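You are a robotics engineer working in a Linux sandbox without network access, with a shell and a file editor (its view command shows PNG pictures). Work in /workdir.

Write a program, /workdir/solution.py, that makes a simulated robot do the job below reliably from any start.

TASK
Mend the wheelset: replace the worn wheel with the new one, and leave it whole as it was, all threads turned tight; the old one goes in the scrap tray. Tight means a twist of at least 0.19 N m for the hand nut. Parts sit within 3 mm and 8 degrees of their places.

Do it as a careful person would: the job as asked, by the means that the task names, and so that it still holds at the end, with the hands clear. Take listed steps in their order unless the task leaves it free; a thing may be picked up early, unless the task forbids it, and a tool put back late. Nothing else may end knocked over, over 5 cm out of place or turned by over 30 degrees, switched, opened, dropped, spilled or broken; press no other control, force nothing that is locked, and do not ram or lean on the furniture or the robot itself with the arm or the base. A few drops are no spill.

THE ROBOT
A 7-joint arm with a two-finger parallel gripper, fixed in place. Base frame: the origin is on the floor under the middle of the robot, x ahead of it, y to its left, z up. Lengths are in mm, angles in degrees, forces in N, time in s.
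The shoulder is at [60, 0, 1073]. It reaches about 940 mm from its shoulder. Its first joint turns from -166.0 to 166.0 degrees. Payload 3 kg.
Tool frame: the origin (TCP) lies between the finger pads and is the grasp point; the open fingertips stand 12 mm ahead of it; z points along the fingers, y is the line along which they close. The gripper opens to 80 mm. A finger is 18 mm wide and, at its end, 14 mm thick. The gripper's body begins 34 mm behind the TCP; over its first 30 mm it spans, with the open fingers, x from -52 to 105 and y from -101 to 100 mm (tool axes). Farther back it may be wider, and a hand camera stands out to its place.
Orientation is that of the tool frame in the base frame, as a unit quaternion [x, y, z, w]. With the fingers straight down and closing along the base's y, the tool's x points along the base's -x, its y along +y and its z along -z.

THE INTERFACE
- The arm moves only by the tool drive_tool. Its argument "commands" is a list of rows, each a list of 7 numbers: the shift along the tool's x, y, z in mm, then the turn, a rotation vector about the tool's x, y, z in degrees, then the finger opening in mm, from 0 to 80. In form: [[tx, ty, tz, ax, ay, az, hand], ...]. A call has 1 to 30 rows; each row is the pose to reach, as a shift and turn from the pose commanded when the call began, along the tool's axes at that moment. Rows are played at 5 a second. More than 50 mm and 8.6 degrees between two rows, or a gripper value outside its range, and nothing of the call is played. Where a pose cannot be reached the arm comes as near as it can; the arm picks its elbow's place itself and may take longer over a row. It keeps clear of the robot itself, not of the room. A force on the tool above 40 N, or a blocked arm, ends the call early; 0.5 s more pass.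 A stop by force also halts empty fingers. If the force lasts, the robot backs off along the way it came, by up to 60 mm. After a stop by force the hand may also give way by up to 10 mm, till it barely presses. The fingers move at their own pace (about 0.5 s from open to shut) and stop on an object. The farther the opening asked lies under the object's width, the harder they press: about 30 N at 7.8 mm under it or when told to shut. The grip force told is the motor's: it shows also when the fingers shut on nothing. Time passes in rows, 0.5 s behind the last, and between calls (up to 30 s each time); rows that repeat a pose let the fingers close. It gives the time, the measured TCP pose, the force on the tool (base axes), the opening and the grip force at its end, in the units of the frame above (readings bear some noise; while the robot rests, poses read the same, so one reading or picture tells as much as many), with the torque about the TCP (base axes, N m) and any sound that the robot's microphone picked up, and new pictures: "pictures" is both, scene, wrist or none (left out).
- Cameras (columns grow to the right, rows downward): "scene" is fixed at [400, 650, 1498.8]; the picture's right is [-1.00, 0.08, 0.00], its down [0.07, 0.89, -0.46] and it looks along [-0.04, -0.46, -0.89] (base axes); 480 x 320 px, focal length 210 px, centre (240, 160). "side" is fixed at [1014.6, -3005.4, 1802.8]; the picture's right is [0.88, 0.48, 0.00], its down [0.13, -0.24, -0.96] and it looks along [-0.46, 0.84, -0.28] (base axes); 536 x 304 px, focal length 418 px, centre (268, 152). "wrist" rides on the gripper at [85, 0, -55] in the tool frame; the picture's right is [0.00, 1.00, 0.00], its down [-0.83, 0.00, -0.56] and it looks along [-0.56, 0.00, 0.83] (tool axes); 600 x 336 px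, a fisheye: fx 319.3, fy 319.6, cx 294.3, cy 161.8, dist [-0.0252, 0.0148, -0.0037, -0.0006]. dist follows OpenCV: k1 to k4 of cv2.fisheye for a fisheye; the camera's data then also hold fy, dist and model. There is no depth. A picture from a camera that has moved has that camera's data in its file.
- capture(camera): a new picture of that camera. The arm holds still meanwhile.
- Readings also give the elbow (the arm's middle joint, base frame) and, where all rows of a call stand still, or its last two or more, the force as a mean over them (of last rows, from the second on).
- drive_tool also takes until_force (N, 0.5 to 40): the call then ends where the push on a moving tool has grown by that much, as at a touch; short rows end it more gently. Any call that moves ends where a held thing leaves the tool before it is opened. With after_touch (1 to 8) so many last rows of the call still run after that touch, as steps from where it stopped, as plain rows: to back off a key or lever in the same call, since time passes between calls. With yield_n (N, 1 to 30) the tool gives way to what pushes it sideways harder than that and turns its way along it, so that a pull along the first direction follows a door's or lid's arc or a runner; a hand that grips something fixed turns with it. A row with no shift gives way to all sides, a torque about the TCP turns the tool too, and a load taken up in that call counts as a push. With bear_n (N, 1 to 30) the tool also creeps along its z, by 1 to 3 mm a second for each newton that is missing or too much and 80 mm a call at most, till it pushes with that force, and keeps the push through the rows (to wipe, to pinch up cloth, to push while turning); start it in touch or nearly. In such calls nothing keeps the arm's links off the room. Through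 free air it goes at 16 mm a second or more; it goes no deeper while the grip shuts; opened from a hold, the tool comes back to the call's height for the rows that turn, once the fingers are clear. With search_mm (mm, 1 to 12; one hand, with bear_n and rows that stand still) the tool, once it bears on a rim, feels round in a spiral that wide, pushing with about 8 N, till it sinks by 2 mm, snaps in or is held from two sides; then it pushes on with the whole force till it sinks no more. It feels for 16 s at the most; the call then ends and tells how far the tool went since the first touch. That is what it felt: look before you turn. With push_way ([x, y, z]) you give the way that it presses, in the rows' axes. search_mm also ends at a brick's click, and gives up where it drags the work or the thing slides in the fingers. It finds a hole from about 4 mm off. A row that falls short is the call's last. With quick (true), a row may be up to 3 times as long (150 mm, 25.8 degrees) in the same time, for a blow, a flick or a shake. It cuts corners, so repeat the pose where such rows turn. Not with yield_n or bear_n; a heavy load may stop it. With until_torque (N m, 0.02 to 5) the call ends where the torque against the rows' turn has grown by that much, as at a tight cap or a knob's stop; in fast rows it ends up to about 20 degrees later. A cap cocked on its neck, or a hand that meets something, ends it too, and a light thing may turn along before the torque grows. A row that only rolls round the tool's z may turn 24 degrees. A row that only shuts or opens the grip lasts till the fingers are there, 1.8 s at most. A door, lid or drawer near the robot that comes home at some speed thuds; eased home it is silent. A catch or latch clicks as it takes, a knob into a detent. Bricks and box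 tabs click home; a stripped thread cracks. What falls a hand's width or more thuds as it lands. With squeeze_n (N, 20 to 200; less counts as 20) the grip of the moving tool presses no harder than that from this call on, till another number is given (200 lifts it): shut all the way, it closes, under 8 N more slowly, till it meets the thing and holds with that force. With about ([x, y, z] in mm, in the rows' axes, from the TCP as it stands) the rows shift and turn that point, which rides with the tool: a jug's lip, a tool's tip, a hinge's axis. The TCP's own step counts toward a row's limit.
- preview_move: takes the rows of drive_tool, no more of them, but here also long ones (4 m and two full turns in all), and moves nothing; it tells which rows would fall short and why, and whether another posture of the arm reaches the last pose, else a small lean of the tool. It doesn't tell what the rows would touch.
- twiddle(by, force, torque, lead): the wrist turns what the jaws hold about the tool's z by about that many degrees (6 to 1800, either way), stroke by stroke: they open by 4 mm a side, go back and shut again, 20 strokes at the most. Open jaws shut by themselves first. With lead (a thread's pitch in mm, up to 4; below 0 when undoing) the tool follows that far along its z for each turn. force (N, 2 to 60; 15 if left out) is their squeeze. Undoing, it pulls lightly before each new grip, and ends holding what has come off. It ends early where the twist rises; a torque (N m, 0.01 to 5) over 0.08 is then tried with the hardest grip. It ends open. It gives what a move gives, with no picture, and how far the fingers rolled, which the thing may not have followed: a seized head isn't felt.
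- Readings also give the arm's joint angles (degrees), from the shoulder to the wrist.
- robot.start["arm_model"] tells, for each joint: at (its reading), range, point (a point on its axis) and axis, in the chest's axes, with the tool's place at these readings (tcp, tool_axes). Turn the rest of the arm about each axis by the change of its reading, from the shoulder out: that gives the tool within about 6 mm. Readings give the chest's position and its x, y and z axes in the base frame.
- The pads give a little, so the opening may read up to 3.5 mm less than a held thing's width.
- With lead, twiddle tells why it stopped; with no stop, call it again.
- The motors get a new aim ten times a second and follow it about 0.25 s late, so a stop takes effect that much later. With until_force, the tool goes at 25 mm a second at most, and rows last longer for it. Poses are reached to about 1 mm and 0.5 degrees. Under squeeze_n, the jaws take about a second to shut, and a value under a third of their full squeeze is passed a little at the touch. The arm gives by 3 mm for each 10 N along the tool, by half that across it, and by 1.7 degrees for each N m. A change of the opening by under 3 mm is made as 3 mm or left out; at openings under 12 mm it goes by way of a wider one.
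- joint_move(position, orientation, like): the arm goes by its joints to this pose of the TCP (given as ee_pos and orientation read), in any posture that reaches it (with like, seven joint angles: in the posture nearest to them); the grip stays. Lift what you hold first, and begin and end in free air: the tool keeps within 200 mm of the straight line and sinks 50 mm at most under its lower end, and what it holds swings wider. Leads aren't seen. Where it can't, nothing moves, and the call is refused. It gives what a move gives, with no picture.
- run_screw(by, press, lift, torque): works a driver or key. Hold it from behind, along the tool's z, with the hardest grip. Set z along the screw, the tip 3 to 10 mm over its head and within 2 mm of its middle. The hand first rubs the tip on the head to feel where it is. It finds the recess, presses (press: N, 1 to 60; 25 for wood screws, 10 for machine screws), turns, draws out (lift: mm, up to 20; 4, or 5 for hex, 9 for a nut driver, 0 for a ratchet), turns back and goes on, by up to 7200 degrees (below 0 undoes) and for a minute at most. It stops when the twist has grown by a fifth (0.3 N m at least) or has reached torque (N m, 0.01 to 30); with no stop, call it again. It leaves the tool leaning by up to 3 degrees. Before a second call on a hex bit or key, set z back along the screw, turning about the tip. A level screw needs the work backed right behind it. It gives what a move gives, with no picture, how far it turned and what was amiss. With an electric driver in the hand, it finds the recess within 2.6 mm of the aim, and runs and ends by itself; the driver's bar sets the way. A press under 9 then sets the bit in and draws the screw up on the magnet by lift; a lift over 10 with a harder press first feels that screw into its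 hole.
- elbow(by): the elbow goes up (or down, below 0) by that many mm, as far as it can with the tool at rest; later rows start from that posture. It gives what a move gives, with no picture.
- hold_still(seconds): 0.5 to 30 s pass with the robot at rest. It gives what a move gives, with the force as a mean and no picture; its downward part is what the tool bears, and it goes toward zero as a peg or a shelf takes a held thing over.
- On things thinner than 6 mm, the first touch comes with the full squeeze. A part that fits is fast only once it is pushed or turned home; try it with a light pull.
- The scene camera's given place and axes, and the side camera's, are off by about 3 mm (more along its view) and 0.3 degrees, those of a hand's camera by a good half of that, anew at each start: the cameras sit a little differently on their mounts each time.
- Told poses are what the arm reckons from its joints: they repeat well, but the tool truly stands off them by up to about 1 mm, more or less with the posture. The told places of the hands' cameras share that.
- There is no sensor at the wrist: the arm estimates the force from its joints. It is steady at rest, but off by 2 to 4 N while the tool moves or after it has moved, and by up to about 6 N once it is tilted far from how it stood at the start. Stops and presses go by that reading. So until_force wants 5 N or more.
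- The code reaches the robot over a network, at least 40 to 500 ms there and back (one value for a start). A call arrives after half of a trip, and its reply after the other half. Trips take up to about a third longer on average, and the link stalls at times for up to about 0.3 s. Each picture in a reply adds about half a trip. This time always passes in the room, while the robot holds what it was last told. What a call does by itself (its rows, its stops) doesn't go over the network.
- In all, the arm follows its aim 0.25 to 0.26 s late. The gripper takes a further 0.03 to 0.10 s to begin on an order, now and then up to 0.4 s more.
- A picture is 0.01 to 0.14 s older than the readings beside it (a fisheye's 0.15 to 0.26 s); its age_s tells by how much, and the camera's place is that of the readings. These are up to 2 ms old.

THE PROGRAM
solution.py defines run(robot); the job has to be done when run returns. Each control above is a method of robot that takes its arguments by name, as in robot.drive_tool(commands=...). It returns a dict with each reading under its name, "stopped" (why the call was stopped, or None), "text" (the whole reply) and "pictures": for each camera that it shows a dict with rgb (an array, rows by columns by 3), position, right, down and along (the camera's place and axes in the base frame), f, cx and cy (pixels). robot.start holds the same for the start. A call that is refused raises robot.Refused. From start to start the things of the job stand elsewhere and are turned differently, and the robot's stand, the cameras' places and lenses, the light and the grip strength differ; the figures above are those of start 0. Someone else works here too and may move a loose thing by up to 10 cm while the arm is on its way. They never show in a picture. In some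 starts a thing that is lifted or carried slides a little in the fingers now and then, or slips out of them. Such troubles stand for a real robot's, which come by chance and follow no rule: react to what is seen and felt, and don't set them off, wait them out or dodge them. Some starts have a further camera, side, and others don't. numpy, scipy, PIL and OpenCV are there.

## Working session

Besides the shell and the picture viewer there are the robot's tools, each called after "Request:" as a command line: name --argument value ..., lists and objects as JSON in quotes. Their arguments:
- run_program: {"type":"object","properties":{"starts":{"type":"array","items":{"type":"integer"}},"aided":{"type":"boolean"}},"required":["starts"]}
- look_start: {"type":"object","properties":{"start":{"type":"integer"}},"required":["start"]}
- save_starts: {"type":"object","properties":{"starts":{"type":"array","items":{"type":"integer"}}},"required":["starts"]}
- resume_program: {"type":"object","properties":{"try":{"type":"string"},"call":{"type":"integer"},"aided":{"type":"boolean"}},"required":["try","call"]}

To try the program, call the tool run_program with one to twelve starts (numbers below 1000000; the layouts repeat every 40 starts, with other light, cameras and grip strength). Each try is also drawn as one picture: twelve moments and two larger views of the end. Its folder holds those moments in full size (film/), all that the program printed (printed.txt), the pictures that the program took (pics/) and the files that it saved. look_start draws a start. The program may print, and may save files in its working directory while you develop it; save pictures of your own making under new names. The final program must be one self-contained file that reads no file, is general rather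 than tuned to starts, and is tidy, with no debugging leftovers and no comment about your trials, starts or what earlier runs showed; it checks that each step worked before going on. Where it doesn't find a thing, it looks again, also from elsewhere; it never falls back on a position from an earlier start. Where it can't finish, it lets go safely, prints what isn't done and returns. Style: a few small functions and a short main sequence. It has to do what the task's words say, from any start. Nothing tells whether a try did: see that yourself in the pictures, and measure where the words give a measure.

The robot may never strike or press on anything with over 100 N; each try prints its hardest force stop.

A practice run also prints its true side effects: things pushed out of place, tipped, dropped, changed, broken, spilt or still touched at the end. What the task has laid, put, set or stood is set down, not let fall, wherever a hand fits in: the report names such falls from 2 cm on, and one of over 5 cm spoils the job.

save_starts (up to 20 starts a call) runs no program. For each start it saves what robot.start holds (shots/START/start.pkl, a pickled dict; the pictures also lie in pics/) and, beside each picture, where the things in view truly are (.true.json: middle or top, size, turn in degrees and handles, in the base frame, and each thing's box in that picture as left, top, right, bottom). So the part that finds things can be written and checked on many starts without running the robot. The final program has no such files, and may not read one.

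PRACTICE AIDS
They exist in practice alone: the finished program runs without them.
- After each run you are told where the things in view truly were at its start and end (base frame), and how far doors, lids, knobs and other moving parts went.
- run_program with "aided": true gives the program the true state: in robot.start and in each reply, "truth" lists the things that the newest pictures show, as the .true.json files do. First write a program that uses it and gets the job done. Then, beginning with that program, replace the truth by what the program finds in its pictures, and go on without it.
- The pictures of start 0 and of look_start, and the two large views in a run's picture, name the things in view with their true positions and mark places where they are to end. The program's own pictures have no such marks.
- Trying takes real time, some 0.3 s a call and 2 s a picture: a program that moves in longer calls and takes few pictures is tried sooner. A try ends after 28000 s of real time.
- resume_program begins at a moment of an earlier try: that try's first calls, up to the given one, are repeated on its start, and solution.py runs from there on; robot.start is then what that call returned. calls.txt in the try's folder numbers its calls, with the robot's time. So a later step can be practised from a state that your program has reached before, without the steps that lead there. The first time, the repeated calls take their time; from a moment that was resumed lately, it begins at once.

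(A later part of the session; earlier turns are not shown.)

Request:
run_program --starts '[100,101,102,103,104,105,106,107,108,109,110,111]' --aided false

```text
start 100: the program ran to its end; ended at 1035 s after 593 calls; force stops 0; side effects: none; picture: runs/019_start100/film.png
truly, at the start (base frame, mm): roughing wheel middle [373.0, 660.0, 784.0], turned -90.0 degrees; polishing wheel middle [373.0, 660.0, 812.0], turned -90.0 degrees; new wheel middle [319.0, 799.0, 754.0], turned -62.0 degrees; clamp flange middle [373.0, 660.0, 859.0], turned -90.0 degrees; hand nut middle [373.0, 660.0, 878.0], turned -90.0 degrees; worn wheel middle [373.0, 660.0, 840.0], turned -90.0 degrees; scrap tray top [418.0, 503.0, 744.0], turned 90.0 degrees; marker pin middle [367.0, 193.0, 757.0], turned -90.0 degrees; marker pin middle [367.0, 223.0, 757.0], turned -90.0 degrees; marker pin middle [367.0, 163.0, 757.0], turned -90.0 degrees; battery cover middle [437.0, 180.0, 751.0], turned -90.0 degrees; battery middle [367.0, 290.0, 768.0], turned -90.0 degrees; target lamp middle [367.0, 255.0, 756.0], turned -90.0 degrees; battery middle [367.0, 325.0, 768.0], turned -90.0 degrees; parts stand middle [367.0, 247.0, 748.0], turned -90.0 degrees; axis wheel middle [447.0, 255.0, 746.0], turned -90.0 degrees
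truly, at the end (base frame, mm): roughing wheel middle [373.0, 660.0, 784.0], turned -90.0 degrees; polishing wheel middle [373.0, 660.0, 812.0], turned -90.0 degrees; new wheel middle [372.0, 660.0, 840.0], turned -87.0 degrees; clamp flange middle [373.0, 660.0, 859.0], turned 46.0 degrees; hand nut middle [373.0, 660.0, 878.0], turned -174.0 degrees; worn wheel middle [418.0, 502.0, 758.0], turned -85.0 degrees; scrap tray top [418.0, 503.0, 744.0], turned 90.0 degrees; scrap tray middle [418.0, 503.0, 750.0], turned -90.0 degrees; leaflet middle [645.0, 743.0, 873.0], turned -78.0 degrees; cloth carton middle [368.0, 928.0, 749.0], turned 0.0 degrees; spray carton middle [248.0, 930.0, 751.0], turned 0.0 degrees; battery middle [367.0, 325.0, 768.0], turned -90.0 degrees; lens stop middle [442.0, 330.0, 762.0], turned -90.0 degrees; battery middle [367.0, 290.0, 768.0], turned -90.0 degrees; teal mailer right inner wall middle [305.0, 1016.0, 741.0], turned to 0.0 degrees (shut 90.0, open 0.0); lens table middle [557.0, 325.0, 749.0], turned 0.0 degrees
truly, parts that move: teal mailer right inner wall turns from 90 (shut) to 0 (open) degrees: 0 at the start, 0 to 0 on the way, 0 at the end; teal mailer right wall top turns from 90 (shut) to 0 (open) degrees: 0 at the start, 0 to 0 on the way, 0 at the end; teal mailer right outer wall turns from 90 (shut) to 0 (open) degrees: -0 at the start, -0 to -0 on the way, -0 at the end; teal mailer right front ear turns from 90 (shut) to 0 (open) degrees: -0 at the start, -0 to -0 on the way, -0 at the end; teal mailer right back ear turns from 90 (shut) to 0 (open) degrees: 0 at the start, 0 to 0 on the way, 0 at the end
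 320.6 trying again: the new wheel needs another grip
 369.5 trying again: the new wheel slipped out of the fingers
 443.1 trying again: the clamp flange slipped out of the fingers
 784.0 trying again: the hand nut does not turn tight
1032.3 the wheel set is mended

start 101: the program ran to its end; ended at 516 s after 318 calls; force stops 0; side effects: none; picture: runs/019_start101/film.png
truly, at the start (base frame, mm): roughing wheel middle [646.0, 306.0, 784.0], turned -45.0 degrees; polishing wheel middle [646.0, 306.0, 812.0], turned -45.0 degrees; new wheel middle [612.0, 507.0, 754.0], turned -57.0 degrees; clamp flange middle [646.0, 306.0, 859.0], turned -45.0 degrees; hand nut middle [646.0, 306.0, 878.0], turned -45.0 degrees; worn wheel middle [646.0, 306.0, 840.0], turned -45.0 degrees; scrap tray top [788.0, 227.0, 744.0], turned 135.0 degrees
truly, at the end (base frame, mm): roughing wheel middle [646.0, 306.0, 784.0], turned -45.0 degrees; polishing wheel middle [646.0, 306.0, 812.0], turned -45.0 degrees; new wheel middle [645.0, 307.0, 840.0], turned -45.0 degrees; clamp flange middle [646.0, 306.0, 859.0], turned 2.0 degrees; hand nut middle [646.0, 306.0, 878.0], turned -47.0 degrees; worn wheel middle [783.0, 227.0, 758.0], turned -65.0 degrees; scrap tray top [788.0, 227.0, 744.0], turned 135.0 degrees; scrap tray middle [788.0, 227.0, 750.0], turned -45.0 degrees; cloth carton middle [453.0, 492.0, 749.0], turned 45.0 degrees; leaflet middle [827.0, 576.0, 873.0], turned -48.0 degrees; spray carton middle [366.0, 409.0, 751.0], turned 45.0 degrees; battery middle [878.0, 65.0, 768.0], turned -45.0 degrees; lens stop middle [928.0, 122.0, 762.0], turned -45.0 degrees; battery middle [903.0, 40.0, 768.0], turned -45.0 degrees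; teal mailer right inner wall middle [346.0, 510.0, 741.0], turned to 0.0 degrees (shut 90.0, open 0.0); lens table middle [1013.0, 199.0, 749.0], turned 45.0 degrees
truly, parts that move: teal mailer right inner wall turns from 90 (shut) to 0 (open) degrees: 0 at the start, 0 to 0 on the way, 0 at the end; teal mailer right wall top turns from 90 (shut) to 0 (open) degrees: 0 at the start, 0 to 0 on the way, 0 at the end; teal mailer right outer wall turns from 90 (shut) to 0 (open) degrees: -0 at the start, -0 to -0 on the way, -0 at the end; teal mailer right back ear turns from 90 (shut) to 0 (open) degrees: 0 at the start, 0 to 0 on the way, 0 at the end; teal mailer right front ear turns from 90 (shut) to 0 (open) degrees: -0 at the start, -0 to -0 on the way, -0 at the end; teal mailer right lid wing turns from 90 (shut) to 0 (open) degrees: 0 at the start, 0 to 0 on the way, 0 at the end
 513.8 the wheel set is mended

start 102: the program ran to its end; ended at 511 s after 315 calls; force stops 0; side effects: none; picture: runs/019_start102/film.png
truly, at the start (base frame, mm): roughing wheel middle [433.0, 518.0, 784.0], turned -45.0 degrees; polishing wheel middle [433.0, 518.0, 812.0], turned -45.0 degrees; new wheel middle [506.0, 601.0, 754.0], turned 85.0 degrees; clamp flange middle [433.0, 518.0, 859.0], turned -45.0 degrees; hand nut middle [433.0, 518.0, 878.0], turned -45.0 degrees; worn wheel middle [433.0, 518.0, 840.0], turned -45.0 degrees; scrap tray top [576.0, 439.0, 744.0], turned 135.0 degrees
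truly, at the end (base frame, mm): roughing wheel middle [433.0, 518.0, 784.0], turned -45.0 degrees; polishing wheel middle [433.0, 518.0, 812.0], turned -45.0 degrees; new wheel middle [434.0, 519.0, 840.0], turned -44.0 degrees; clamp flange middle [433.0, 519.0, 859.0], turned -128.0 degrees; hand nut middle [433.0, 518.0, 878.0], turned -55.0 degrees; worn wheel middle [572.0, 436.0, 758.0], turned 40.0 degrees; scrap tray top [576.0, 439.0, 744.0], turned 135.0 degrees; scrap tray middle [576.0, 439.0, 750.0], turned -45.0 degrees; leaflet middle [669.0, 718.0, 873.0], turned -42.0 degrees; cloth carton middle [240.0, 704.0, 749.0], turned 45.0 degrees; spray carton middle [154.0, 621.0, 751.0], turned 45.0 degrees; battery middle [666.0, 277.0, 768.0], turned -45.0 degrees; lens stop middle [716.0, 334.0, 762.0], turned -45.0 degrees; battery middle [691.0, 252.0, 768.0], turned -45.0 degrees; teal mailer right inner wall middle [134.0, 722.0, 741.0], turned to 0.0 degrees (shut 90.0, open 0.0); lens table middle [800.0, 412.0, 749.0], turned 45.0 degrees
truly, parts that move: teal mailer right inner wall turns from 90 (shut) to 0 (open) degrees: 0 at the start, 0 to 0 on the way, 0 at the end; teal mailer right wall top turns from 90 (shut) to 0 (open) degrees: 0 at the start, 0 to 0 on the way, 0 at the end; teal mailer right outer wall turns from 90 (shut) to 0 (open) degrees: -0 at the start, -0 to -0 on the way, -0 at the end; teal mailer right front ear turns from 90 (shut) to 0 (open) degrees: -0 at the start, -0 to -0 on the way, -0 at the end; teal mailer right back ear turns from 90 (shut) to 0 (open) degrees: 0 at the start, 0 to 0 on the way, 0 at the end; teal mailer right lid wing turns from 90 (shut) to 0 (open) degrees: 0 at the start, 0 to 0 on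 the way, 0 at the end
 508.9 the wheel set is mended

start 103: the program did not end by itself; ended at 18452 s after 18800 calls; force stops 0; side effects: none; picture: runs/019_start103/film.png
truly, at the start (base frame, mm): roughing wheel middle [190.0, 723.0, 784.0], turned 0.0 degrees; polishing wheel middle [190.0, 723.0, 812.0], turned 0.0 degrees; new wheel middle [47.0, 656.0, 754.0], turned -85.0 degrees; clamp flange middle [190.0, 723.0, 859.0], turned 0.0 degrees; hand nut middle [190.0, 723.0, 878.0], turned 0.0 degrees; worn wheel middle [190.0, 723.0, 840.0], turned 0.0 degrees; scrap tray top [347.0, 768.0, 744.0], turned -180.0 degrees; teal mailer right front ear middle [-245.0, 568.0, 741.0], turned to -0.0 degrees (shut 90.0, open 0.0); spray carton middle [-80.0, 598.0, 751.0], turned 90.0 degrees
truly, at the end (base frame, mm): roughing wheel middle [190.0, 723.0, 784.0], turned 0.0 degrees; polishing wheel middle [190.0, 723.0, 812.0], turned 0.0 degrees; new wheel middle [47.0, 656.0, 754.0], turned -85.0 degrees; clamp flange middle [190.0, 723.0, 859.0], turned 0.0 degrees; hand nut middle [190.0, 723.0, 878.0], turned 0.0 degrees; worn wheel middle [190.0, 723.0, 840.0], turned 0.0 degrees; scrap tray top [347.0, 768.0, 744.0], turned -180.0 degrees; spray carton middle [-80.0, 598.0, 751.0], turned 90.0 degrees; cloth carton middle [-78.0, 718.0, 749.0], turned 90.0 degrees; teal mailer right inner wall middle [-166.0, 655.0, 741.0], turned to 0.0 degrees (shut 90.0, open 0.0); teal mailer right wall top middle [-200.0, 655.0, 741.0], turned to 0.0 degrees (shut 90.0, open 0.0); teal mailer right front ear middle [-245.0, 568.0, 741.0], turned to -0.0 degrees (shut 90.0, open 0.0); teal mailer right outer wall middle [-235.0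, 655.0, 741.0], turned to -0.0 degrees (shut 90.0, open 0.0)
truly, parts that move: teal mailer right front ear turns from 90 (shut) to 0 (open) degrees: -0 at the start, -0 to -0 on the way, -0 at the end; teal mailer right inner wall turns from 90 (shut) to 0 (open) degrees: 0 at the start, 0 to 0 on the way, 0 at the end; teal mailer right wall top turns from 90 (shut) to 0 (open) degrees: 0 at the start, 0 to 0 on the way, 0 at the end; teal mailer right outer wall turns from 90 (shut) to 0 (open) degrees: -0 at the start, -0 to -0 on the way, -0 at the end

start 104: the program ran to its end; ended at 626 s after 316 calls; force stops 0; side effects: none; picture: runs/019_start104/film.png
truly, at the start (base frame, mm): roughing wheel middle [723.0, 210.0, 784.0], turned -90.0 degrees; polishing wheel middle [723.0, 210.0, 812.0], turned -90.0 degrees; new wheel middle [739.0, 360.0, 754.0], turned -20.0 degrees; clamp flange middle [723.0, 210.0, 859.0], turned -90.0 degrees; hand nut middle [723.0, 210.0, 878.0], turned -90.0 degrees; worn wheel middle [723.0, 210.0, 840.0], turned -90.0 degrees; scrap tray top [768.0, 53.0, 744.0], turned 90.0 degrees
truly, at the end (base frame, mm): roughing wheel middle [723.0, 210.0, 784.0], turned -90.0 degrees; polishing wheel middle [723.0, 210.0, 812.0], turned -90.0 degrees; new wheel middle [723.0, 211.0, 840.0], turned -91.0 degrees; clamp flange middle [723.0, 210.0, 859.0], turned -88.0 degrees; hand nut middle [723.0, 210.0, 878.0], turned 135.0 degrees; worn wheel middle [766.0, 52.0, 758.0], turned -15.0 degrees; scrap tray top [768.0, 53.0, 744.0], turned 90.0 degrees; scrap tray middle [768.0, 53.0, 750.0], turned -90.0 degrees; leaflet middle [1033.0, 216.0, 873.0], turned -79.0 degrees; spray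 carton middle [598.0, 480.0, 751.0], turned 0.0 degrees; battery middle [717.0, -125.0, 768.0], turned -90.0 degrees; lens stop middle [792.0, -120.0, 762.0], turned -90.0 degrees; battery middle [717.0, -160.0, 768.0], turned -90.0 degrees; lens table middle [907.0, -125.0, 749.0], turned 0.0 degrees
truly, parts that move: teal mailer right inner wall turns from 90 (shut) to 0 (open) degrees: 0 at the start, 0 to 0 on the way, 0 at the end; teal mailer right wall top turns from 90 (shut) to 0 (open) degrees: 0 at the start, 0 to 0 on the way, 0 at the end; teal mailer right outer wall turns from 90 (shut) to 0 (open) degrees: -0 at the start, -0 to -0 on the way, -0 at the end; teal mailer right front ear turns from 90 (shut) to 0 (open) degrees: -0 at the start, -0 to -0 on the way, -0 at the end; teal mailer right back ear turns from 90 (shut) to 0 (open) degrees: 0 at the start, 0 to 0 on the way, 0 at the end; teal mailer right lid wing turns from 90 (shut) to 0 (open) degrees: 0 at the start, 0 to 0 on the way, 0 at the end; teal mailer back wall turns from 90 (shut) to 0 (open) degrees: -0 at the start, -0 to -0 on the way, -0 at the end; teal mailer front wall turns from 90 (shut) to 0 (open) degrees: 0 at the start, 0 to 0 on the way, 0 at the end
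 622.2 the wheel set is mended

start 105: the program ran to its end; ended at 668 s after 364 calls; force stops 0; side effects: none; picture: runs/019_start105/film.png
truly, at the start (base frame, mm): roughing wheel middle [221.0, 660.0, 784.0], turned -45.0 degrees; polishing wheel middle [221.0, 660.0, 812.0], turned -45.0 degrees; new wheel middle [126.0, 787.0, 754.0], turned 128.0 degrees; clamp flange middle [221.0, 660.0, 859.0], turned -45.0 degrees; hand nut middle [221.0, 660.0, 878.0], turned -45.0 degrees; worn wheel middle [221.0, 660.0, 840.0], turned -45.0 degrees; scrap tray top [364.0, 581.0, 744.0], turned 135.0 degrees; spray carton middle [-58.0, 762.0, 751.0], turned 45.0 degrees
truly, at the end (base frame, mm): roughing wheel middle [221.0, 660.0, 784.0], turned -45.0 degrees; polishing wheel middle [221.0, 660.0, 812.0], turned -45.0 degrees; new wheel middle [222.0, 660.0, 840.0], turned -43.0 degrees; clamp flange middle [222.0, 660.0, 859.0], turned -62.0 degrees; hand nut middle [221.0, 660.0, 878.0], turned -20.0 degrees; worn wheel middle [362.0, 579.0, 758.0], turned 10.0 degrees; scrap tray top [364.0, 581.0, 744.0], turned 135.0 degrees; scrap tray middle [364.0, 581.0, 750.0], turned -45.0 degrees; leaflet middle [352.0, 926.0, 873.0], turned -59.0 degrees; cloth carton middle [28.0, 846.0, 749.0], turned 45.0 degrees; spray carton middle [-58.0, 762.0, 751.0], turned 45.0 degrees; battery middle [454.0, 419.0, 768.0], turned -45.0 degrees; lens stop middle [503.0, 475.0, 762.0], turned -45.0 degrees; battery middle [479.0, 394.0, 768.0], turned -45.0 degrees; teal mailer right inner wall middle [-78.0, 863.0, 741.0], turned to 0.0 degrees (shut 90.0, open 0.0); lens table middle [588.0, 553.0, 749.0], turned 45.0 degrees
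truly, parts that move: teal mailer right inner wall turns from 90 (shut) to 0 (open) degrees: 0 at the start, 0 to 0 on the way, 0 at the end; teal mailer right wall top turns from 90 (shut) to 0 (open) degrees: 0 at the start, 0 to 0 on the way, 0 at the end; teal mailer right outer wall turns from 90 (shut) to 0 (open) degrees: -0 at the start, -0 to -0 on the way, -0 at the end; teal mailer right front ear turns from 90 (shut) to 0 (open) degrees: -0 at the start, -0 to -0 on the way, -0 at the end; teal mailer right back ear turns from 90 (shut) to 0 (open) degrees: 0 at the start, 0 to 0 on the way, 0 at the end; teal mailer right lid wing turns from 90 (shut) to 0 (open) degrees: 0 at the start, 0 to 0 on the way, 0 at the end
 664.4 the wheel set is mended

start 106: the program ran to its end; ended at 610 s after 328 calls; force stops 0; side effects: none; picture: runs/019_start106/film.png
truly, at the start (base frame, mm): roughing wheel middle [433.0, 589.0, 784.0], turned -45.0 degrees; polishing wheel middle [433.0, 589.0, 812.0], turned -45.0 degrees; new wheel middle [330.0, 715.0, 754.0], turned -116.0 degrees; clamp flange middle [433.0, 589.0, 859.0], turned -45.0 degrees; hand nut middle [433.0, 589.0, 878.0], turned -45.0 degrees; worn wheel middle [433.0, 589.0, 840.0], turned -45.0 degrees; scrap tray top [576.0, 510.0, 744.0], turned 135.0 degrees; spray carton middle [154.0, 692.0, 751.0], turned 45.0 degrees
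truly, at the end (base frame, mm): roughing wheel middle [433.0, 589.0, 784.0], turned -45.0 degrees; polishing wheel middle [434.0, 589.0, 812.0], turned -45.0 degrees; new wheel middle [434.0, 589.0, 840.0], turned -45.0 degrees; clamp flange middle [433.0, 589.0, 859.0], turned -98.0 degrees; hand nut middle [433.0, 589.0, 878.0], turned 36.0 degrees; worn wheel middle [574.0, 507.0, 758.0], turned -95.0 degrees; scrap tray top [576.0, 510.0, 744.0], turned 135.0 degrees; scrap tray middle [576.0, 510.0, 750.0], turned -45.0 degrees; leaflet middle [574.0, 860.0, 873.0], turned -48.0 degrees; cloth carton middle [240.0, 775.0, 749.0], turned 45.0 degrees; spray carton middle [154.0, 692.0, 751.0], turned 45.0 degrees; battery middle [666.0, 348.0, 768.0], turned -45.0 degrees; lens stop middle [716.0, 404.0, 762.0], turned -45.0 degrees; battery middle [691.0, 323.0, 768.0], turned -45.0 degrees; teal mailer right inner wall middle [134.0, 793.0, 741.0], turned to 0.0 degrees (shut 90.0, open 0.0); lens table middle [800.0, 482.0, 749.0], turned 45.0 degrees
truly, parts that move: teal mailer right inner wall turns from 90 (shut) to 0 (open) degrees: 0 at the start, 0 to 0 on the way, 0 at the end; teal mailer right wall top turns from 90 (shut) to 0 (open) degrees: 0 at the start, 0 to 0 on the way, 0 at the end; teal mailer right outer wall turns from 90 (shut) to 0 (open) degrees: -0 at the start, -0 to -0 on the way, -0 at the end; teal mailer right front ear turns from 90 (shut) to 0 (open) degrees: -0 at the start, -0 to -0 on the way, -0 at the end; teal mailer right back ear turns from 90 (shut) to 0 (open) degrees: 0 at the start, 0 to 0 on the way, 0 at the end; teal mailer right lid wing turns from 90 (shut) to 0 (open) degrees: 0 at the start, 0 to 0 on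 the way, 0 at the end
 606.5 the wheel set is mended

start 107: the program ran to its end; ended at 495 s after 304 calls; force stops 0; side effects: none; picture: runs/019_start107/film.png
truly, at the start (base frame, mm): roughing wheel middle [292.0, 589.0, 784.0], turned -45.0 degrees; polishing wheel middle [292.0, 589.0, 812.0], turned -45.0 degrees; new wheel middle [141.0, 634.0, 754.0], turned -71.0 degrees; clamp flange middle [292.0, 589.0, 859.0], turned -45.0 degrees; hand nut middle [292.0, 589.0, 878.0], turned -45.0 degrees; worn wheel middle [292.0, 589.0, 840.0], turned -45.0 degrees; scrap tray top [435.0, 510.0, 744.0], turned 135.0 degrees
truly, at the end (base frame, mm): roughing wheel middle [292.0, 589.0, 784.0], turned -45.0 degrees; polishing wheel middle [292.0, 589.0, 812.0], turned -45.0 degrees; new wheel middle [292.0, 590.0, 840.0], turned -45.0 degrees; clamp flange middle [292.0, 589.0, 859.0], turned -45.0 degrees; hand nut middle [292.0, 589.0, 878.0], turned 139.0 degrees; worn wheel middle [431.0, 509.0, 758.0], turned -105.0 degrees; scrap tray top [435.0, 510.0, 744.0], turned 135.0 degrees; scrap tray middle [435.0, 510.0, 750.0], turned -45.0 degrees; leaflet middle [451.0, 811.0, 873.0], turned -39.0 degrees; cloth carton middle [99.0, 775.0, 749.0], turned 45.0 degrees; spray carton middle [13.0, 692.0, 751.0], turned 45.0 degrees; battery middle [525.0, 348.0, 768.0], turned -45.0 degrees; lens stop middle [574.0, 404.0, 762.0], turned -45.0 degrees; battery middle [549.0, 323.0, 768.0], turned -45.0 degrees; teal mailer right inner wall middle [-8.0, 793.0, 741.0], turned to 0.0 degrees (shut 90.0, open 0.0); lens table middle [659.0, 482.0, 749.0], turned 45.0 degrees
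truly, parts that move: teal mailer right inner wall turns from 90 (shut) to 0 (open) degrees: 0 at the start, 0 to 0 on the way, 0 at the end; teal mailer right wall top turns from 90 (shut) to 0 (open) degrees: 0 at the start, 0 to 0 on the way, 0 at the end; teal mailer right back ear turns from 90 (shut) to 0 (open) degrees: 0 at the start, 0 to 0 on the way, 0 at the end; teal mailer right outer wall turns from 90 (shut) to 0 (open) degrees: -0 at the start, -0 to -0 on the way, -0 at the end; teal mailer right lid wing turns from 90 (shut) to 0 (open) degrees: 0 at the start, 0 to 0 on the way, 0 at the end; teal mailer right front ear turns from 90 (shut) to 0 (open) degrees: -0 at the start, -0 to -0 on the way, -0 at the end; teal mailer front wall turns from 90 (shut) to 0 (open) degrees: 0 at the start, 0 to 0 on the way, 0 at the end
 492.2 the wheel set is mended

start 108: the program ran to its end; ended at 535 s after 328 calls; force stops 0; side effects: none; picture: runs/019_start108/film.png
truly, at the start (base frame, mm): roughing wheel middle [221.0, 660.0, 784.0], turned -45.0 degrees; polishing wheel middle [221.0, 660.0, 812.0], turned -45.0 degrees; new wheel middle [70.0, 725.0, 754.0], turned -79.0 degrees; clamp flange middle [221.0, 660.0, 859.0], turned -45.0 degrees; hand nut middle [221.0, 660.0, 878.0], turned -45.0 degrees; worn wheel middle [221.0, 660.0, 840.0], turned -45.0 degrees; scrap tray top [364.0, 581.0, 744.0], turned 135.0 degrees; spray carton middle [-58.0, 762.0, 751.0], turned 45.0 degrees
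truly, at the end (base frame, mm): roughing wheel middle [221.0, 660.0, 784.0], turned -45.0 degrees; polishing wheel middle [221.0, 660.0, 812.0], turned -45.0 degrees; new wheel middle [222.0, 660.0, 840.0], turned -43.0 degrees; clamp flange middle [221.0, 660.0, 859.0], turned -36.0 degrees; hand nut middle [221.0, 660.0, 878.0], turned -177.0 degrees; worn wheel middle [364.0, 580.0, 758.0], turned 10.0 degrees; scrap tray top [364.0, 581.0, 744.0], turned 135.0 degrees; scrap tray middle [364.0, 581.0, 750.0], turned -45.0 degrees; leaflet middle [348.0, 896.0, 873.0], turned -46.0 degrees; cloth carton middle [28.0, 846.0, 749.0], turned 45.0 degrees; spray carton middle [-58.0, 762.0, 751.0], turned 45.0 degrees; lens stop middle [503.0, 475.0, 762.0], turned -45.0 degrees; battery middle [479.0, 394.0, 768.0], turned -45.0 degrees; teal mailer right inner wall middle [-78.0, 863.0, 741.0], turned to 0.0 degrees (shut 90.0, open 0.0); lens table middle [588.0, 553.0, 749.0], turned 45.0 degrees
truly, parts that move: teal mailer right inner wall turns from 90 (shut) to 0 (open) degrees: 0 at the start, 0 to 0 on the way, 0 at the end; teal mailer right wall top turns from 90 (shut) to 0 (open) degrees: 0 at the start, 0 to 0 on the way, 0 at the end; teal mailer right outer wall turns from 90 (shut) to 0 (open) degrees: -0 at the start, -0 to -0 on the way, -0 at the end; teal mailer right front ear turns from 90 (shut) to 0 (open) degrees: -0 at the start, -0 to -0 on the way, -0 at the end; teal mailer right back ear turns from 90 (shut) to 0 (open) degrees: 0 at the start, 0 to 0 on the way, 0 at the end; teal mailer front wall turns from 90 (shut) to 0 (open) degrees: 0 at the start, 0 to 0 on the way, 0 at the end; teal mailer right lid wing turns from 90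 (shut) to 0 (open) degrees: 0 at the start, 0 to 0 on the way, 0 at the end; teal mailer back wall turns from 90 (shut) to 0 (open) degrees: -0 at the start, -0 to -0 on the way, -0 at the end
 532.2 the wheel set is mended

start 109: the program ran to its end; ended at 510 s after 320 calls; force stops 0; side effects: none; picture: runs/019_start109/film.png
truly, at the start (base frame, mm): roughing wheel middle [363.0, 589.0, 784.0], turned -45.0 degrees; polishing wheel middle [363.0, 589.0, 812.0], turned -45.0 degrees; new wheel middle [310.0, 759.0, 754.0], turned -131.0 degrees; clamp flange middle [363.0, 589.0, 859.0], turned -45.0 degrees; hand nut middle [363.0, 589.0, 878.0], turned -45.0 degrees; worn wheel middle [363.0, 589.0, 840.0], turned -45.0 degrees; scrap tray top [506.0, 510.0, 744.0], turned 135.0 degrees; battery middle [595.0, 348.0, 768.0], turned -45.0 degrees; battery middle [620.0, 323.0, 768.0], turned -45.0 degrees; scrap tray middle [506.0, 510.0, 750.0], turned -45.0 degrees
truly, at the end (base frame, mm): roughing wheel middle [363.0, 589.0, 784.0], turned -45.0 degrees; polishing wheel middle [363.0, 589.0, 812.0], turned -45.0 degrees; new wheel middle [363.0, 590.0, 840.0], turned -42.0 degrees; clamp flange middle [362.0, 590.0, 859.0], turned -79.0 degrees; hand nut middle [363.0, 589.0, 878.0], turned -45.0 degrees; worn wheel middle [501.0, 510.0, 758.0], turned 2.0 degrees; scrap tray top [506.0, 510.0, 744.0], turned 135.0 degrees; scrap tray middle [506.0, 510.0, 750.0], turned -45.0 degrees; leaflet middle [514.0, 842.0, 873.0], turned -38.0 degrees; cloth carton middle [170.0, 775.0, 749.0], turned 45.0 degrees; spray carton middle [83.0, 692.0, 751.0], turned 45.0 degrees; battery middle [595.0, 348.0, 768.0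], turned -45.0 degrees; lens stop middle [645.0, 404.0, 762.0], turned -45.0 degrees; battery middle [620.0, 323.0, 768.0], turned -45.0 degrees; teal mailer right inner wall middle [63.0, 793.0, 741.0], turned to 0.0 degrees (shut 90.0, open 0.0); lens table middle [730.0, 482.0, 749.0], turned 45.0 degrees
truly, parts that move: teal mailer right inner wall turns from 90 (shut) to 0 (open) degrees: 0 at the start, 0 to 0 on the way, 0 at the end; teal mailer right wall top turns from 90 (shut) to 0 (open) degrees: 0 at the start, 0 to 0 on the way, 0 at the end; teal mailer right outer wall turns from 90 (shut) to 0 (open) degrees: -0 at the start, -0 to -0 on the way, -0 at the end; teal mailer right front ear turns from 90 (shut) to 0 (open) degrees: -0 at the start, -0 to -0 on the way, -0 at the end; teal mailer right back ear turns from 90 (shut) to 0 (open) degrees: 0 at the start, 0 to 0 on the way, 0 at the end; teal mailer right lid wing turns from 90 (shut) to 0 (open) degrees: 0 at the start, 0 to 0 on the way, 0 at the end
 507.8 the wheel set is mended

start 110: the program ran to its end; ended at 532 s after 321 calls; force stops 0; side effects: none; picture: runs/019_start110/film.png
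truly, at the start (base frame, mm): roughing wheel middle [221.0, 660.0, 784.0], turned -45.0 degrees; polishing wheel middle [221.0, 660.0, 812.0], turned -45.0 degrees; new wheel middle [173.0, 802.0, 754.0], turned 113.0 degrees; clamp flange middle [221.0, 660.0, 859.0], turned -45.0 degrees; hand nut middle [221.0, 660.0, 878.0], turned -45.0 degrees; worn wheel middle [221.0, 660.0, 840.0], turned -45.0 degrees; scrap tray top [364.0, 581.0, 744.0], turned 135.0 degrees
truly, at the end (base frame, mm): roughing wheel middle [221.0, 660.0, 784.0], turned -45.0 degrees; polishing wheel middle [221.0, 660.0, 812.0], turned -45.0 degrees; new wheel middle [222.0, 659.0, 840.0], turned -45.0 degrees; clamp flange middle [221.0, 660.0, 859.0], turned 11.0 degrees; hand nut middle [221.0, 660.0, 878.0], turned 62.0 degrees; worn wheel middle [362.0, 579.0, 758.0], turned 10.0 degrees; scrap tray top [364.0, 581.0, 744.0], turned 135.0 degrees; scrap tray middle [364.0, 581.0, 750.0], turned -45.0 degrees; leaflet middle [368.0, 935.0, 873.0], turned -59.0 degrees; cloth carton middle [28.0, 846.0, 749.0], turned 45.0 degrees; spray carton middle [-58.0, 762.0, 751.0], turned 45.0 degrees; battery middle [454.0, 419.0, 768.0], turned -45.0 degrees; lens stop middle [503.0, 475.0, 762.0], turned -45.0 degrees; battery middle [479.0, 394.0, 768.0], turned -45.0 degrees; teal mailer right inner wall middle [-78.0, 863.0, 741.0], turned to 0.0 degrees (shut 90.0, open 0.0); lens table middle [588.0, 553.0, 749.0], turned 45.0 degrees
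truly, parts that move: teal mailer right inner wall turns from 90 (shut) to 0 (open) degrees: 0 at the start, 0 to 0 on the way, 0 at the end; teal mailer right wall top turns from 90 (shut) to 0 (open) degrees: 0 at the start, 0 to 0 on the way, 0 at the end; teal mailer right outer wall turns from 90 (shut) to 0 (open) degrees: -0 at the start, -0 to -0 on the way, -0 at the end; teal mailer right front ear turns from 90 (shut) to 0 (open) degrees: -0 at the start, -0 to -0 on the way, -0 at the end; teal mailer right back ear turns from 90 (shut) to 0 (open) degrees: 0 at the start, 0 to 0 on the way, 0 at the end; teal mailer right lid wing turns from 90 (shut) to 0 (open) degrees: 0 at the start, 0 to 0 on the way, 0 at the end
 529.8 the wheel set is mended

start 111: the program ran to its end; ended at 979 s after 515 calls; force stops 0; side effects: none; picture: runs/019_start111/film.png
truly, at the start (base frame, mm): roughing wheel middle [390.0, 623.0, 784.0], turned 0.0 degrees; polishing wheel middle [390.0, 623.0, 812.0], turned 0.0 degrees; new wheel middle [231.0, 660.0, 754.0], turned -158.0 degrees; clamp flange middle [390.0, 623.0, 859.0], turned 0.0 degrees; hand nut middle [390.0, 623.0, 878.0], turned 0.0 degrees; worn wheel middle [390.0, 623.0, 840.0], turned 0.0 degrees; scrap tray top [547.0, 668.0, 744.0], turned -180.0 degrees; teal mailer right front ear middle [-45.0, 468.0, 741.0], turned to -0.0 degrees (shut 90.0, open 0.0); teal mailer right outer wall middle [-35.0, 555.0, 741.0], turned to -0.0 degrees (shut 90.0, open 0.0); teal mailer right wall top middle [0.0, 555.0, 741.0], turned to 0.0 degrees (shut 90.0, open 0.0); teal mailer right inner wall middle [34.0, 555.0, 741.0], turned to 0.0 degrees (shut 90.0, open 0.0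); spray carton middle [120.0, 498.0, 751.0], turned 90.0 degrees; teal mailer front wall middle [-170.0, 467.0, 741.0], turned to 0.0 degrees (shut 90.0, open 0.0); teal mailer middle [-170.0, 555.0, 741.0], turned 0.0 degrees; teal mailer right back ear middle [-45.0, 642.0, 741.0], turned to 0.0 degrees (shut 90.0, open 0.0); cloth carton middle [122.0, 618.0, 749.0], turned 90.0 degrees
truly, at the end (base frame, mm): roughing wheel middle [390.0, 623.0, 784.0], turned 0.0 degrees; polishing wheel middle [390.0, 623.0, 812.0], turned 0.0 degrees; new wheel middle [391.0, 623.0, 840.0], turned 0.0 degrees; clamp flange middle [390.0, 624.0, 859.0], turned -33.0 degrees; hand nut middle [467.0, 483.0, 761.0], turned -74.0 degrees; worn wheel middle [542.0, 663.0, 758.0], turned 115.0 degrees; scrap tray top [547.0, 668.0, 744.0], turned -180.0 degrees; scrap tray middle [547.0, 668.0, 750.0], turned 0.0 degrees; spray carton middle [120.0, 498.0, 751.0], turned 90.0 degrees; battery middle [725.0, 617.0, 768.0], turned 0.0 degrees; cloth carton middle [122.0, 618.0, 749.0], turned 90.0 degrees; battery middle [760.0, 617.0, 768.0], turned 0.0 degrees; lens stop middle [720.0, 692.0, 762.0], turned 0.0 degrees
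truly, parts that move: teal mailer right front ear turns from 90 (shut) to 0 (open) degrees: -0 at the start, -0 to -0 on the way, -0 at the end; teal mailer right outer wall turns from 90 (shut) to 0 (open) degrees: -0 at the start, -0 to -0 on the way, -0 at the end; teal mailer right wall top turns from 90 (shut) to 0 (open) degrees: 0 at the start, 0 to 0 on the way, 0 at the end; teal mailer right inner wall turns from 90 (shut) to 0 (open) degrees: 0 at the start, 0 to 0 on the way, 0 at the end; teal mailer front wall turns from 90 (shut) to 0 (open) degrees: 0 at the start, 0 to 0 on the way, 0 at the end; teal mailer right back ear turns from 90 (shut) to 0 (open) degrees: 0 at the start, 0 to 0 on the way, 0 at the end; teal mailer right lid wing turns from 90 (shut) to 0 (open) degrees: 0 at the start, 0 to 0 on the way, 0 at the end; teal mailer lid turns from 90 (shut) to 0 (open) degrees: -0 at the start, -0 to -0 on the way, -0 at the end
 392.6 trying again: the hand nut slipped out of the fingers
 421.2 trying again: the hand nut slipped out of the fingers
 529.5 trying again: the upturned nut was not found
 634.7 trying again: the upturned nut was not found
 749.4 trying again: the upturned nut was not found
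 856.9 trying again: the upturned nut was not found
 972.7 trying again: the upturned nut was not found
 977.0 stopped: gave up on the hand nut; not done: put on the hand nut
```

```bash
cd /workdir; head -30 runs/019_start103/log.txt | cut -c1-330; tail -2 runs/019_start103/log.txt | cut -c1-330
```

```text
 >> find_spindle
 >> spot_spindles
   -> spot_spindles [array([189., 720., 740.])]
   3.9 #1 rows 16 {} p [-6.6, 508.2, 1086.4] sw -60.0 tilt 0.1 F [-2.5, 0.3, -1.3] Tz 0.02 w 80.0 g 0.1 j [ -8 -82  65 117  70 108  12] ["out of reach, approached as far as the arm can: row 8 (row 8: the arm would meet the robot's body; short by 14"]
   4.9 #2 rows 2 {'pictures': 'wrist'} p [-7.1, 507.9, 1086.4] sw -60.1 tilt 0.2 F [-2.4, 0.9, -1.3] Tz -0.01 w 80.0 g 0.1 j [ -8 -82  65 117  71 108  12] 
   4.9   VIEW 0
   4.9   MEASURE hand nut  [0.83] [192.47 721.53 865.62] tilt 0.0 x -0.0 
   4.9 >> spot_spindles
   4.9   -> spot_spindles [array([192., 723., 740.])]
   6.1 #3 rows 21 {} p [-7.1, 507.9, 1086.4] sw -60.1 tilt 0.2 F [-2.3, 0.8, -1.4] Tz -0.01 w 80.0 g 0.0 j [ -8 -82  65 117  71 108  12] ["out of reach, approached as far as the arm can: row 1 (row 1: the arm would meet the robot's body; short by 15"]
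   7.1 #4 rows 2 {'pictures': 'wrist'} p [-7.1, 507.9, 1086.3] sw -60.1 tilt 0.2 F [-2.4, 0.9, -1.2] Tz -0.01 w 80.0 g 0.0 j [ -8 -82  65 117  71 108  12] 
   7.1   VIEW 1
   7.1   MEASURE hand nut  [0.84] [193.34 722.47 864.67] tilt 0.0 x -0.0 
   8.0 #5 rows 22 {} p [-7.1, 507.9, 1086.3] sw -60.1 tilt 0.2 F [-2.3, 0.8, -1.3] Tz 0.0 w 80.0 g 0.1 j [ -8 -82  65 117  71 108  12] ["out of reach, approached as far as the arm can: row 1 (row 1: the arm would meet the robot's body; short by 16"]
   9.0 #6 rows 2 {'pictures': 'wrist'} p [-7.1, 507.9, 1086.3] sw -60.1 tilt 0.2 F [-2.3, 0.7, -1.4] Tz -0.01 w 80.0 g 0.0 j [ -8 -82  65 117  71 108  12] 
   9.0   VIEW 2
   9.0   MEASURE hand nut  [0.84] [193.12 722.07 864.93] tilt 0.0 x -0.0 
  10.2 #7 rows 1 {'squeeze_n': 200} p [-7.0, 507.9, 1086.2] sw -60.1 tilt 0.2 F [-0.6, 0.1, -1.3] Tz -0.02 w 0.0 g 22.1 j [ -8 -82  65 117  71 107  12] 
  11.4 #8 rows 30 {'until_force': 6} p [-7.0, 507.9, 1086.1] sw -60.1 tilt 0.2 F [-0.6, 0.1, -1.3] Tz -0.02 w 0.0 g 22.6 j [ -8 -82  65 117  71 107  12] ["out of reach, approached as far as the arm can: row 3 (row 3: the arm would meet the robot's body; short by 4."]
  12.4 #9 rows 30 {'until_force': 6} p [-7.0, 507.9, 1086.1] sw -60.1 tilt 0.2 F [-0.7, 0.1, -1.2] Tz -0.02 w 0.0 g 21.8 j [ -8 -82  65 117  71 107  12] ["out of reach, approached as far as the arm can: row 2 (row 2: the arm would meet the robot's body; short by 3."]
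  13.4 #10 rows 30 {'until_force': 6} p [-7.0, 507.9, 1086.1] sw -60.1 tilt 0.2 F [-0.7, -0.1, -1.3] Tz -0.03 w 0.0 g 22.1 j [ -8 -82  65 117  71 107  12] ["out of reach, approached as far as the arm can: row 2 (row 2: the arm would meet the robot's body; short by 3."]
  14.3 #11 rows 30 {'until_force': 6} p [-7.0, 507.9, 1086.1] sw -60.1 tilt 0.2 F [-0.5, 0.0, -1.3] Tz -0.02 w 0.0 g 22.3 j [ -8 -82  65 117  71 107  12] ["out of reach, approached as far as the arm can: row 2 (row 2: the arm would meet the robot's body; short by 3."]
  15.3 #12 rows 30 {'until_force': 6} p [-7.0, 507.9, 1086.1] sw -60.1 tilt 0.2 F [-0.6, 0.1, -1.2] Tz -0.03 w 0.0 g 22.3 j [ -8 -82  65 117  71 107  12] ["out of reach, approached as far as the arm can: row 2 (row 2: the arm would meet the robot's body; short by 3."]
  16.3 #13 rows 30 {'until_force': 6} p [-7.0, 507.9, 1086.1] sw -60.1 tilt 0.2 F [-0.5, 0.0, -1.2] Tz -0.04 w 0.0 g 22.3 j [ -8 -82  65 117  71 107  12] ["out of reach, approached as far as the arm can: row 2 (row 2: the arm would meet the robot's body; short by 3."]
  17.3 #14 rows 30 {'until_force': 6} p [-7.0, 507.9, 1086.1] sw -60.1 tilt 0.2 F [-0.6, 0.1, -1.3] Tz -0.03 w 0.0 g 22.2 j [ -8 -82  65 117  71 107  12] ["out of reach, approached as far as the arm can: row 2 (row 2: the arm would meet the robot's body; short by 3."]
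  18.3 #15 rows 30 {'until_force': 6} p [-7.0, 507.9, 1086.1] sw -60.1 tilt 0.2 F [-0.6, 0.0, -1.3] Tz -0.02 w 0.0 g 21.3 j [ -8 -82  65 117  71 107  12] ["out of reach, approached as far as the arm can: row 2 (row 2: the arm would meet the robot's body; short by 3."]
  19.2 #16 rows 30 {'until_force': 6} p [-7.0, 507.9, 1086.1] sw -60.1 tilt 0.2 F [-0.6, 0.1, -1.3] Tz -0.04 w 0.0 g 21.9 j [ -8 -82  65 117  71 107  12] ["out of reach, approached as far as the arm can: row 2 (row 2: the arm would meet the robot's body; short by 3."]
  20.2 #17 rows 30 {'until_force': 6} p [-7.0, 507.9, 1086.1] sw -60.1 tilt 0.2 F [-0.7, 0.2, -1.2] Tz -0.02 w 0.0 g 22.2 j [ -8 -82  65 117  71 107  12] ["out of reach, approached as far as the arm can: row 2 (row 2: the arm would meet the robot's body; short by 3."]
  21.2 #18 rows 30 {'until_force': 6} p [-7.0, 507.9, 1086.1] sw -60.1 tilt 0.2 F [-0.6, 0.1, -1.3] Tz -0.02 w 0.0 g 21.4 j [ -8 -82  65 117  71 107  12] ["out of reach, approached as far as the arm can: row 2 (row 2: the arm would meet the robot's body; short by 3."]
  22.2 #19 rows 30 {'until_force': 6} p [-7.0, 507.9, 1086.1] sw -60.1 tilt 0.2 F [-0.7, 0.1, -1.3] Tz -0.03 w 0.0 g 21.8 j [ -8 -82  65 117  71 107  12] ["out of reach, approached as far as the arm can: row 2 (row 2: the arm would meet the robot's body; short by 3."]
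18451.2 #18799 rows 30 {'until_force': 6} p [-7.0, 507.9, 1086.1] sw -60.1 tilt 0.2 F [1.5, 1.5, -1.6] Tz -0.25 w 0.0 g 22.6 j [ -8 -82  65 117  71 107  12] ["out of reach, approached as far as the arm can: row 2 (row 2: the arm would meet the robot's body; short by 3."]
18452.2 #18800 rows 30 {'until_force': 6} p [-7.0, 507.9, 1086.1] sw -60.1 tilt 0.2 F [1.5, 1.5, -1.5] Tz -0.24 w 0.0 g 21.7 j [ -8 -82  65 117  71 107  12] ["out of reach, approached as far as the arm can: row 2 (row 2: the arm would meet the robot's body; short by 3."]
```

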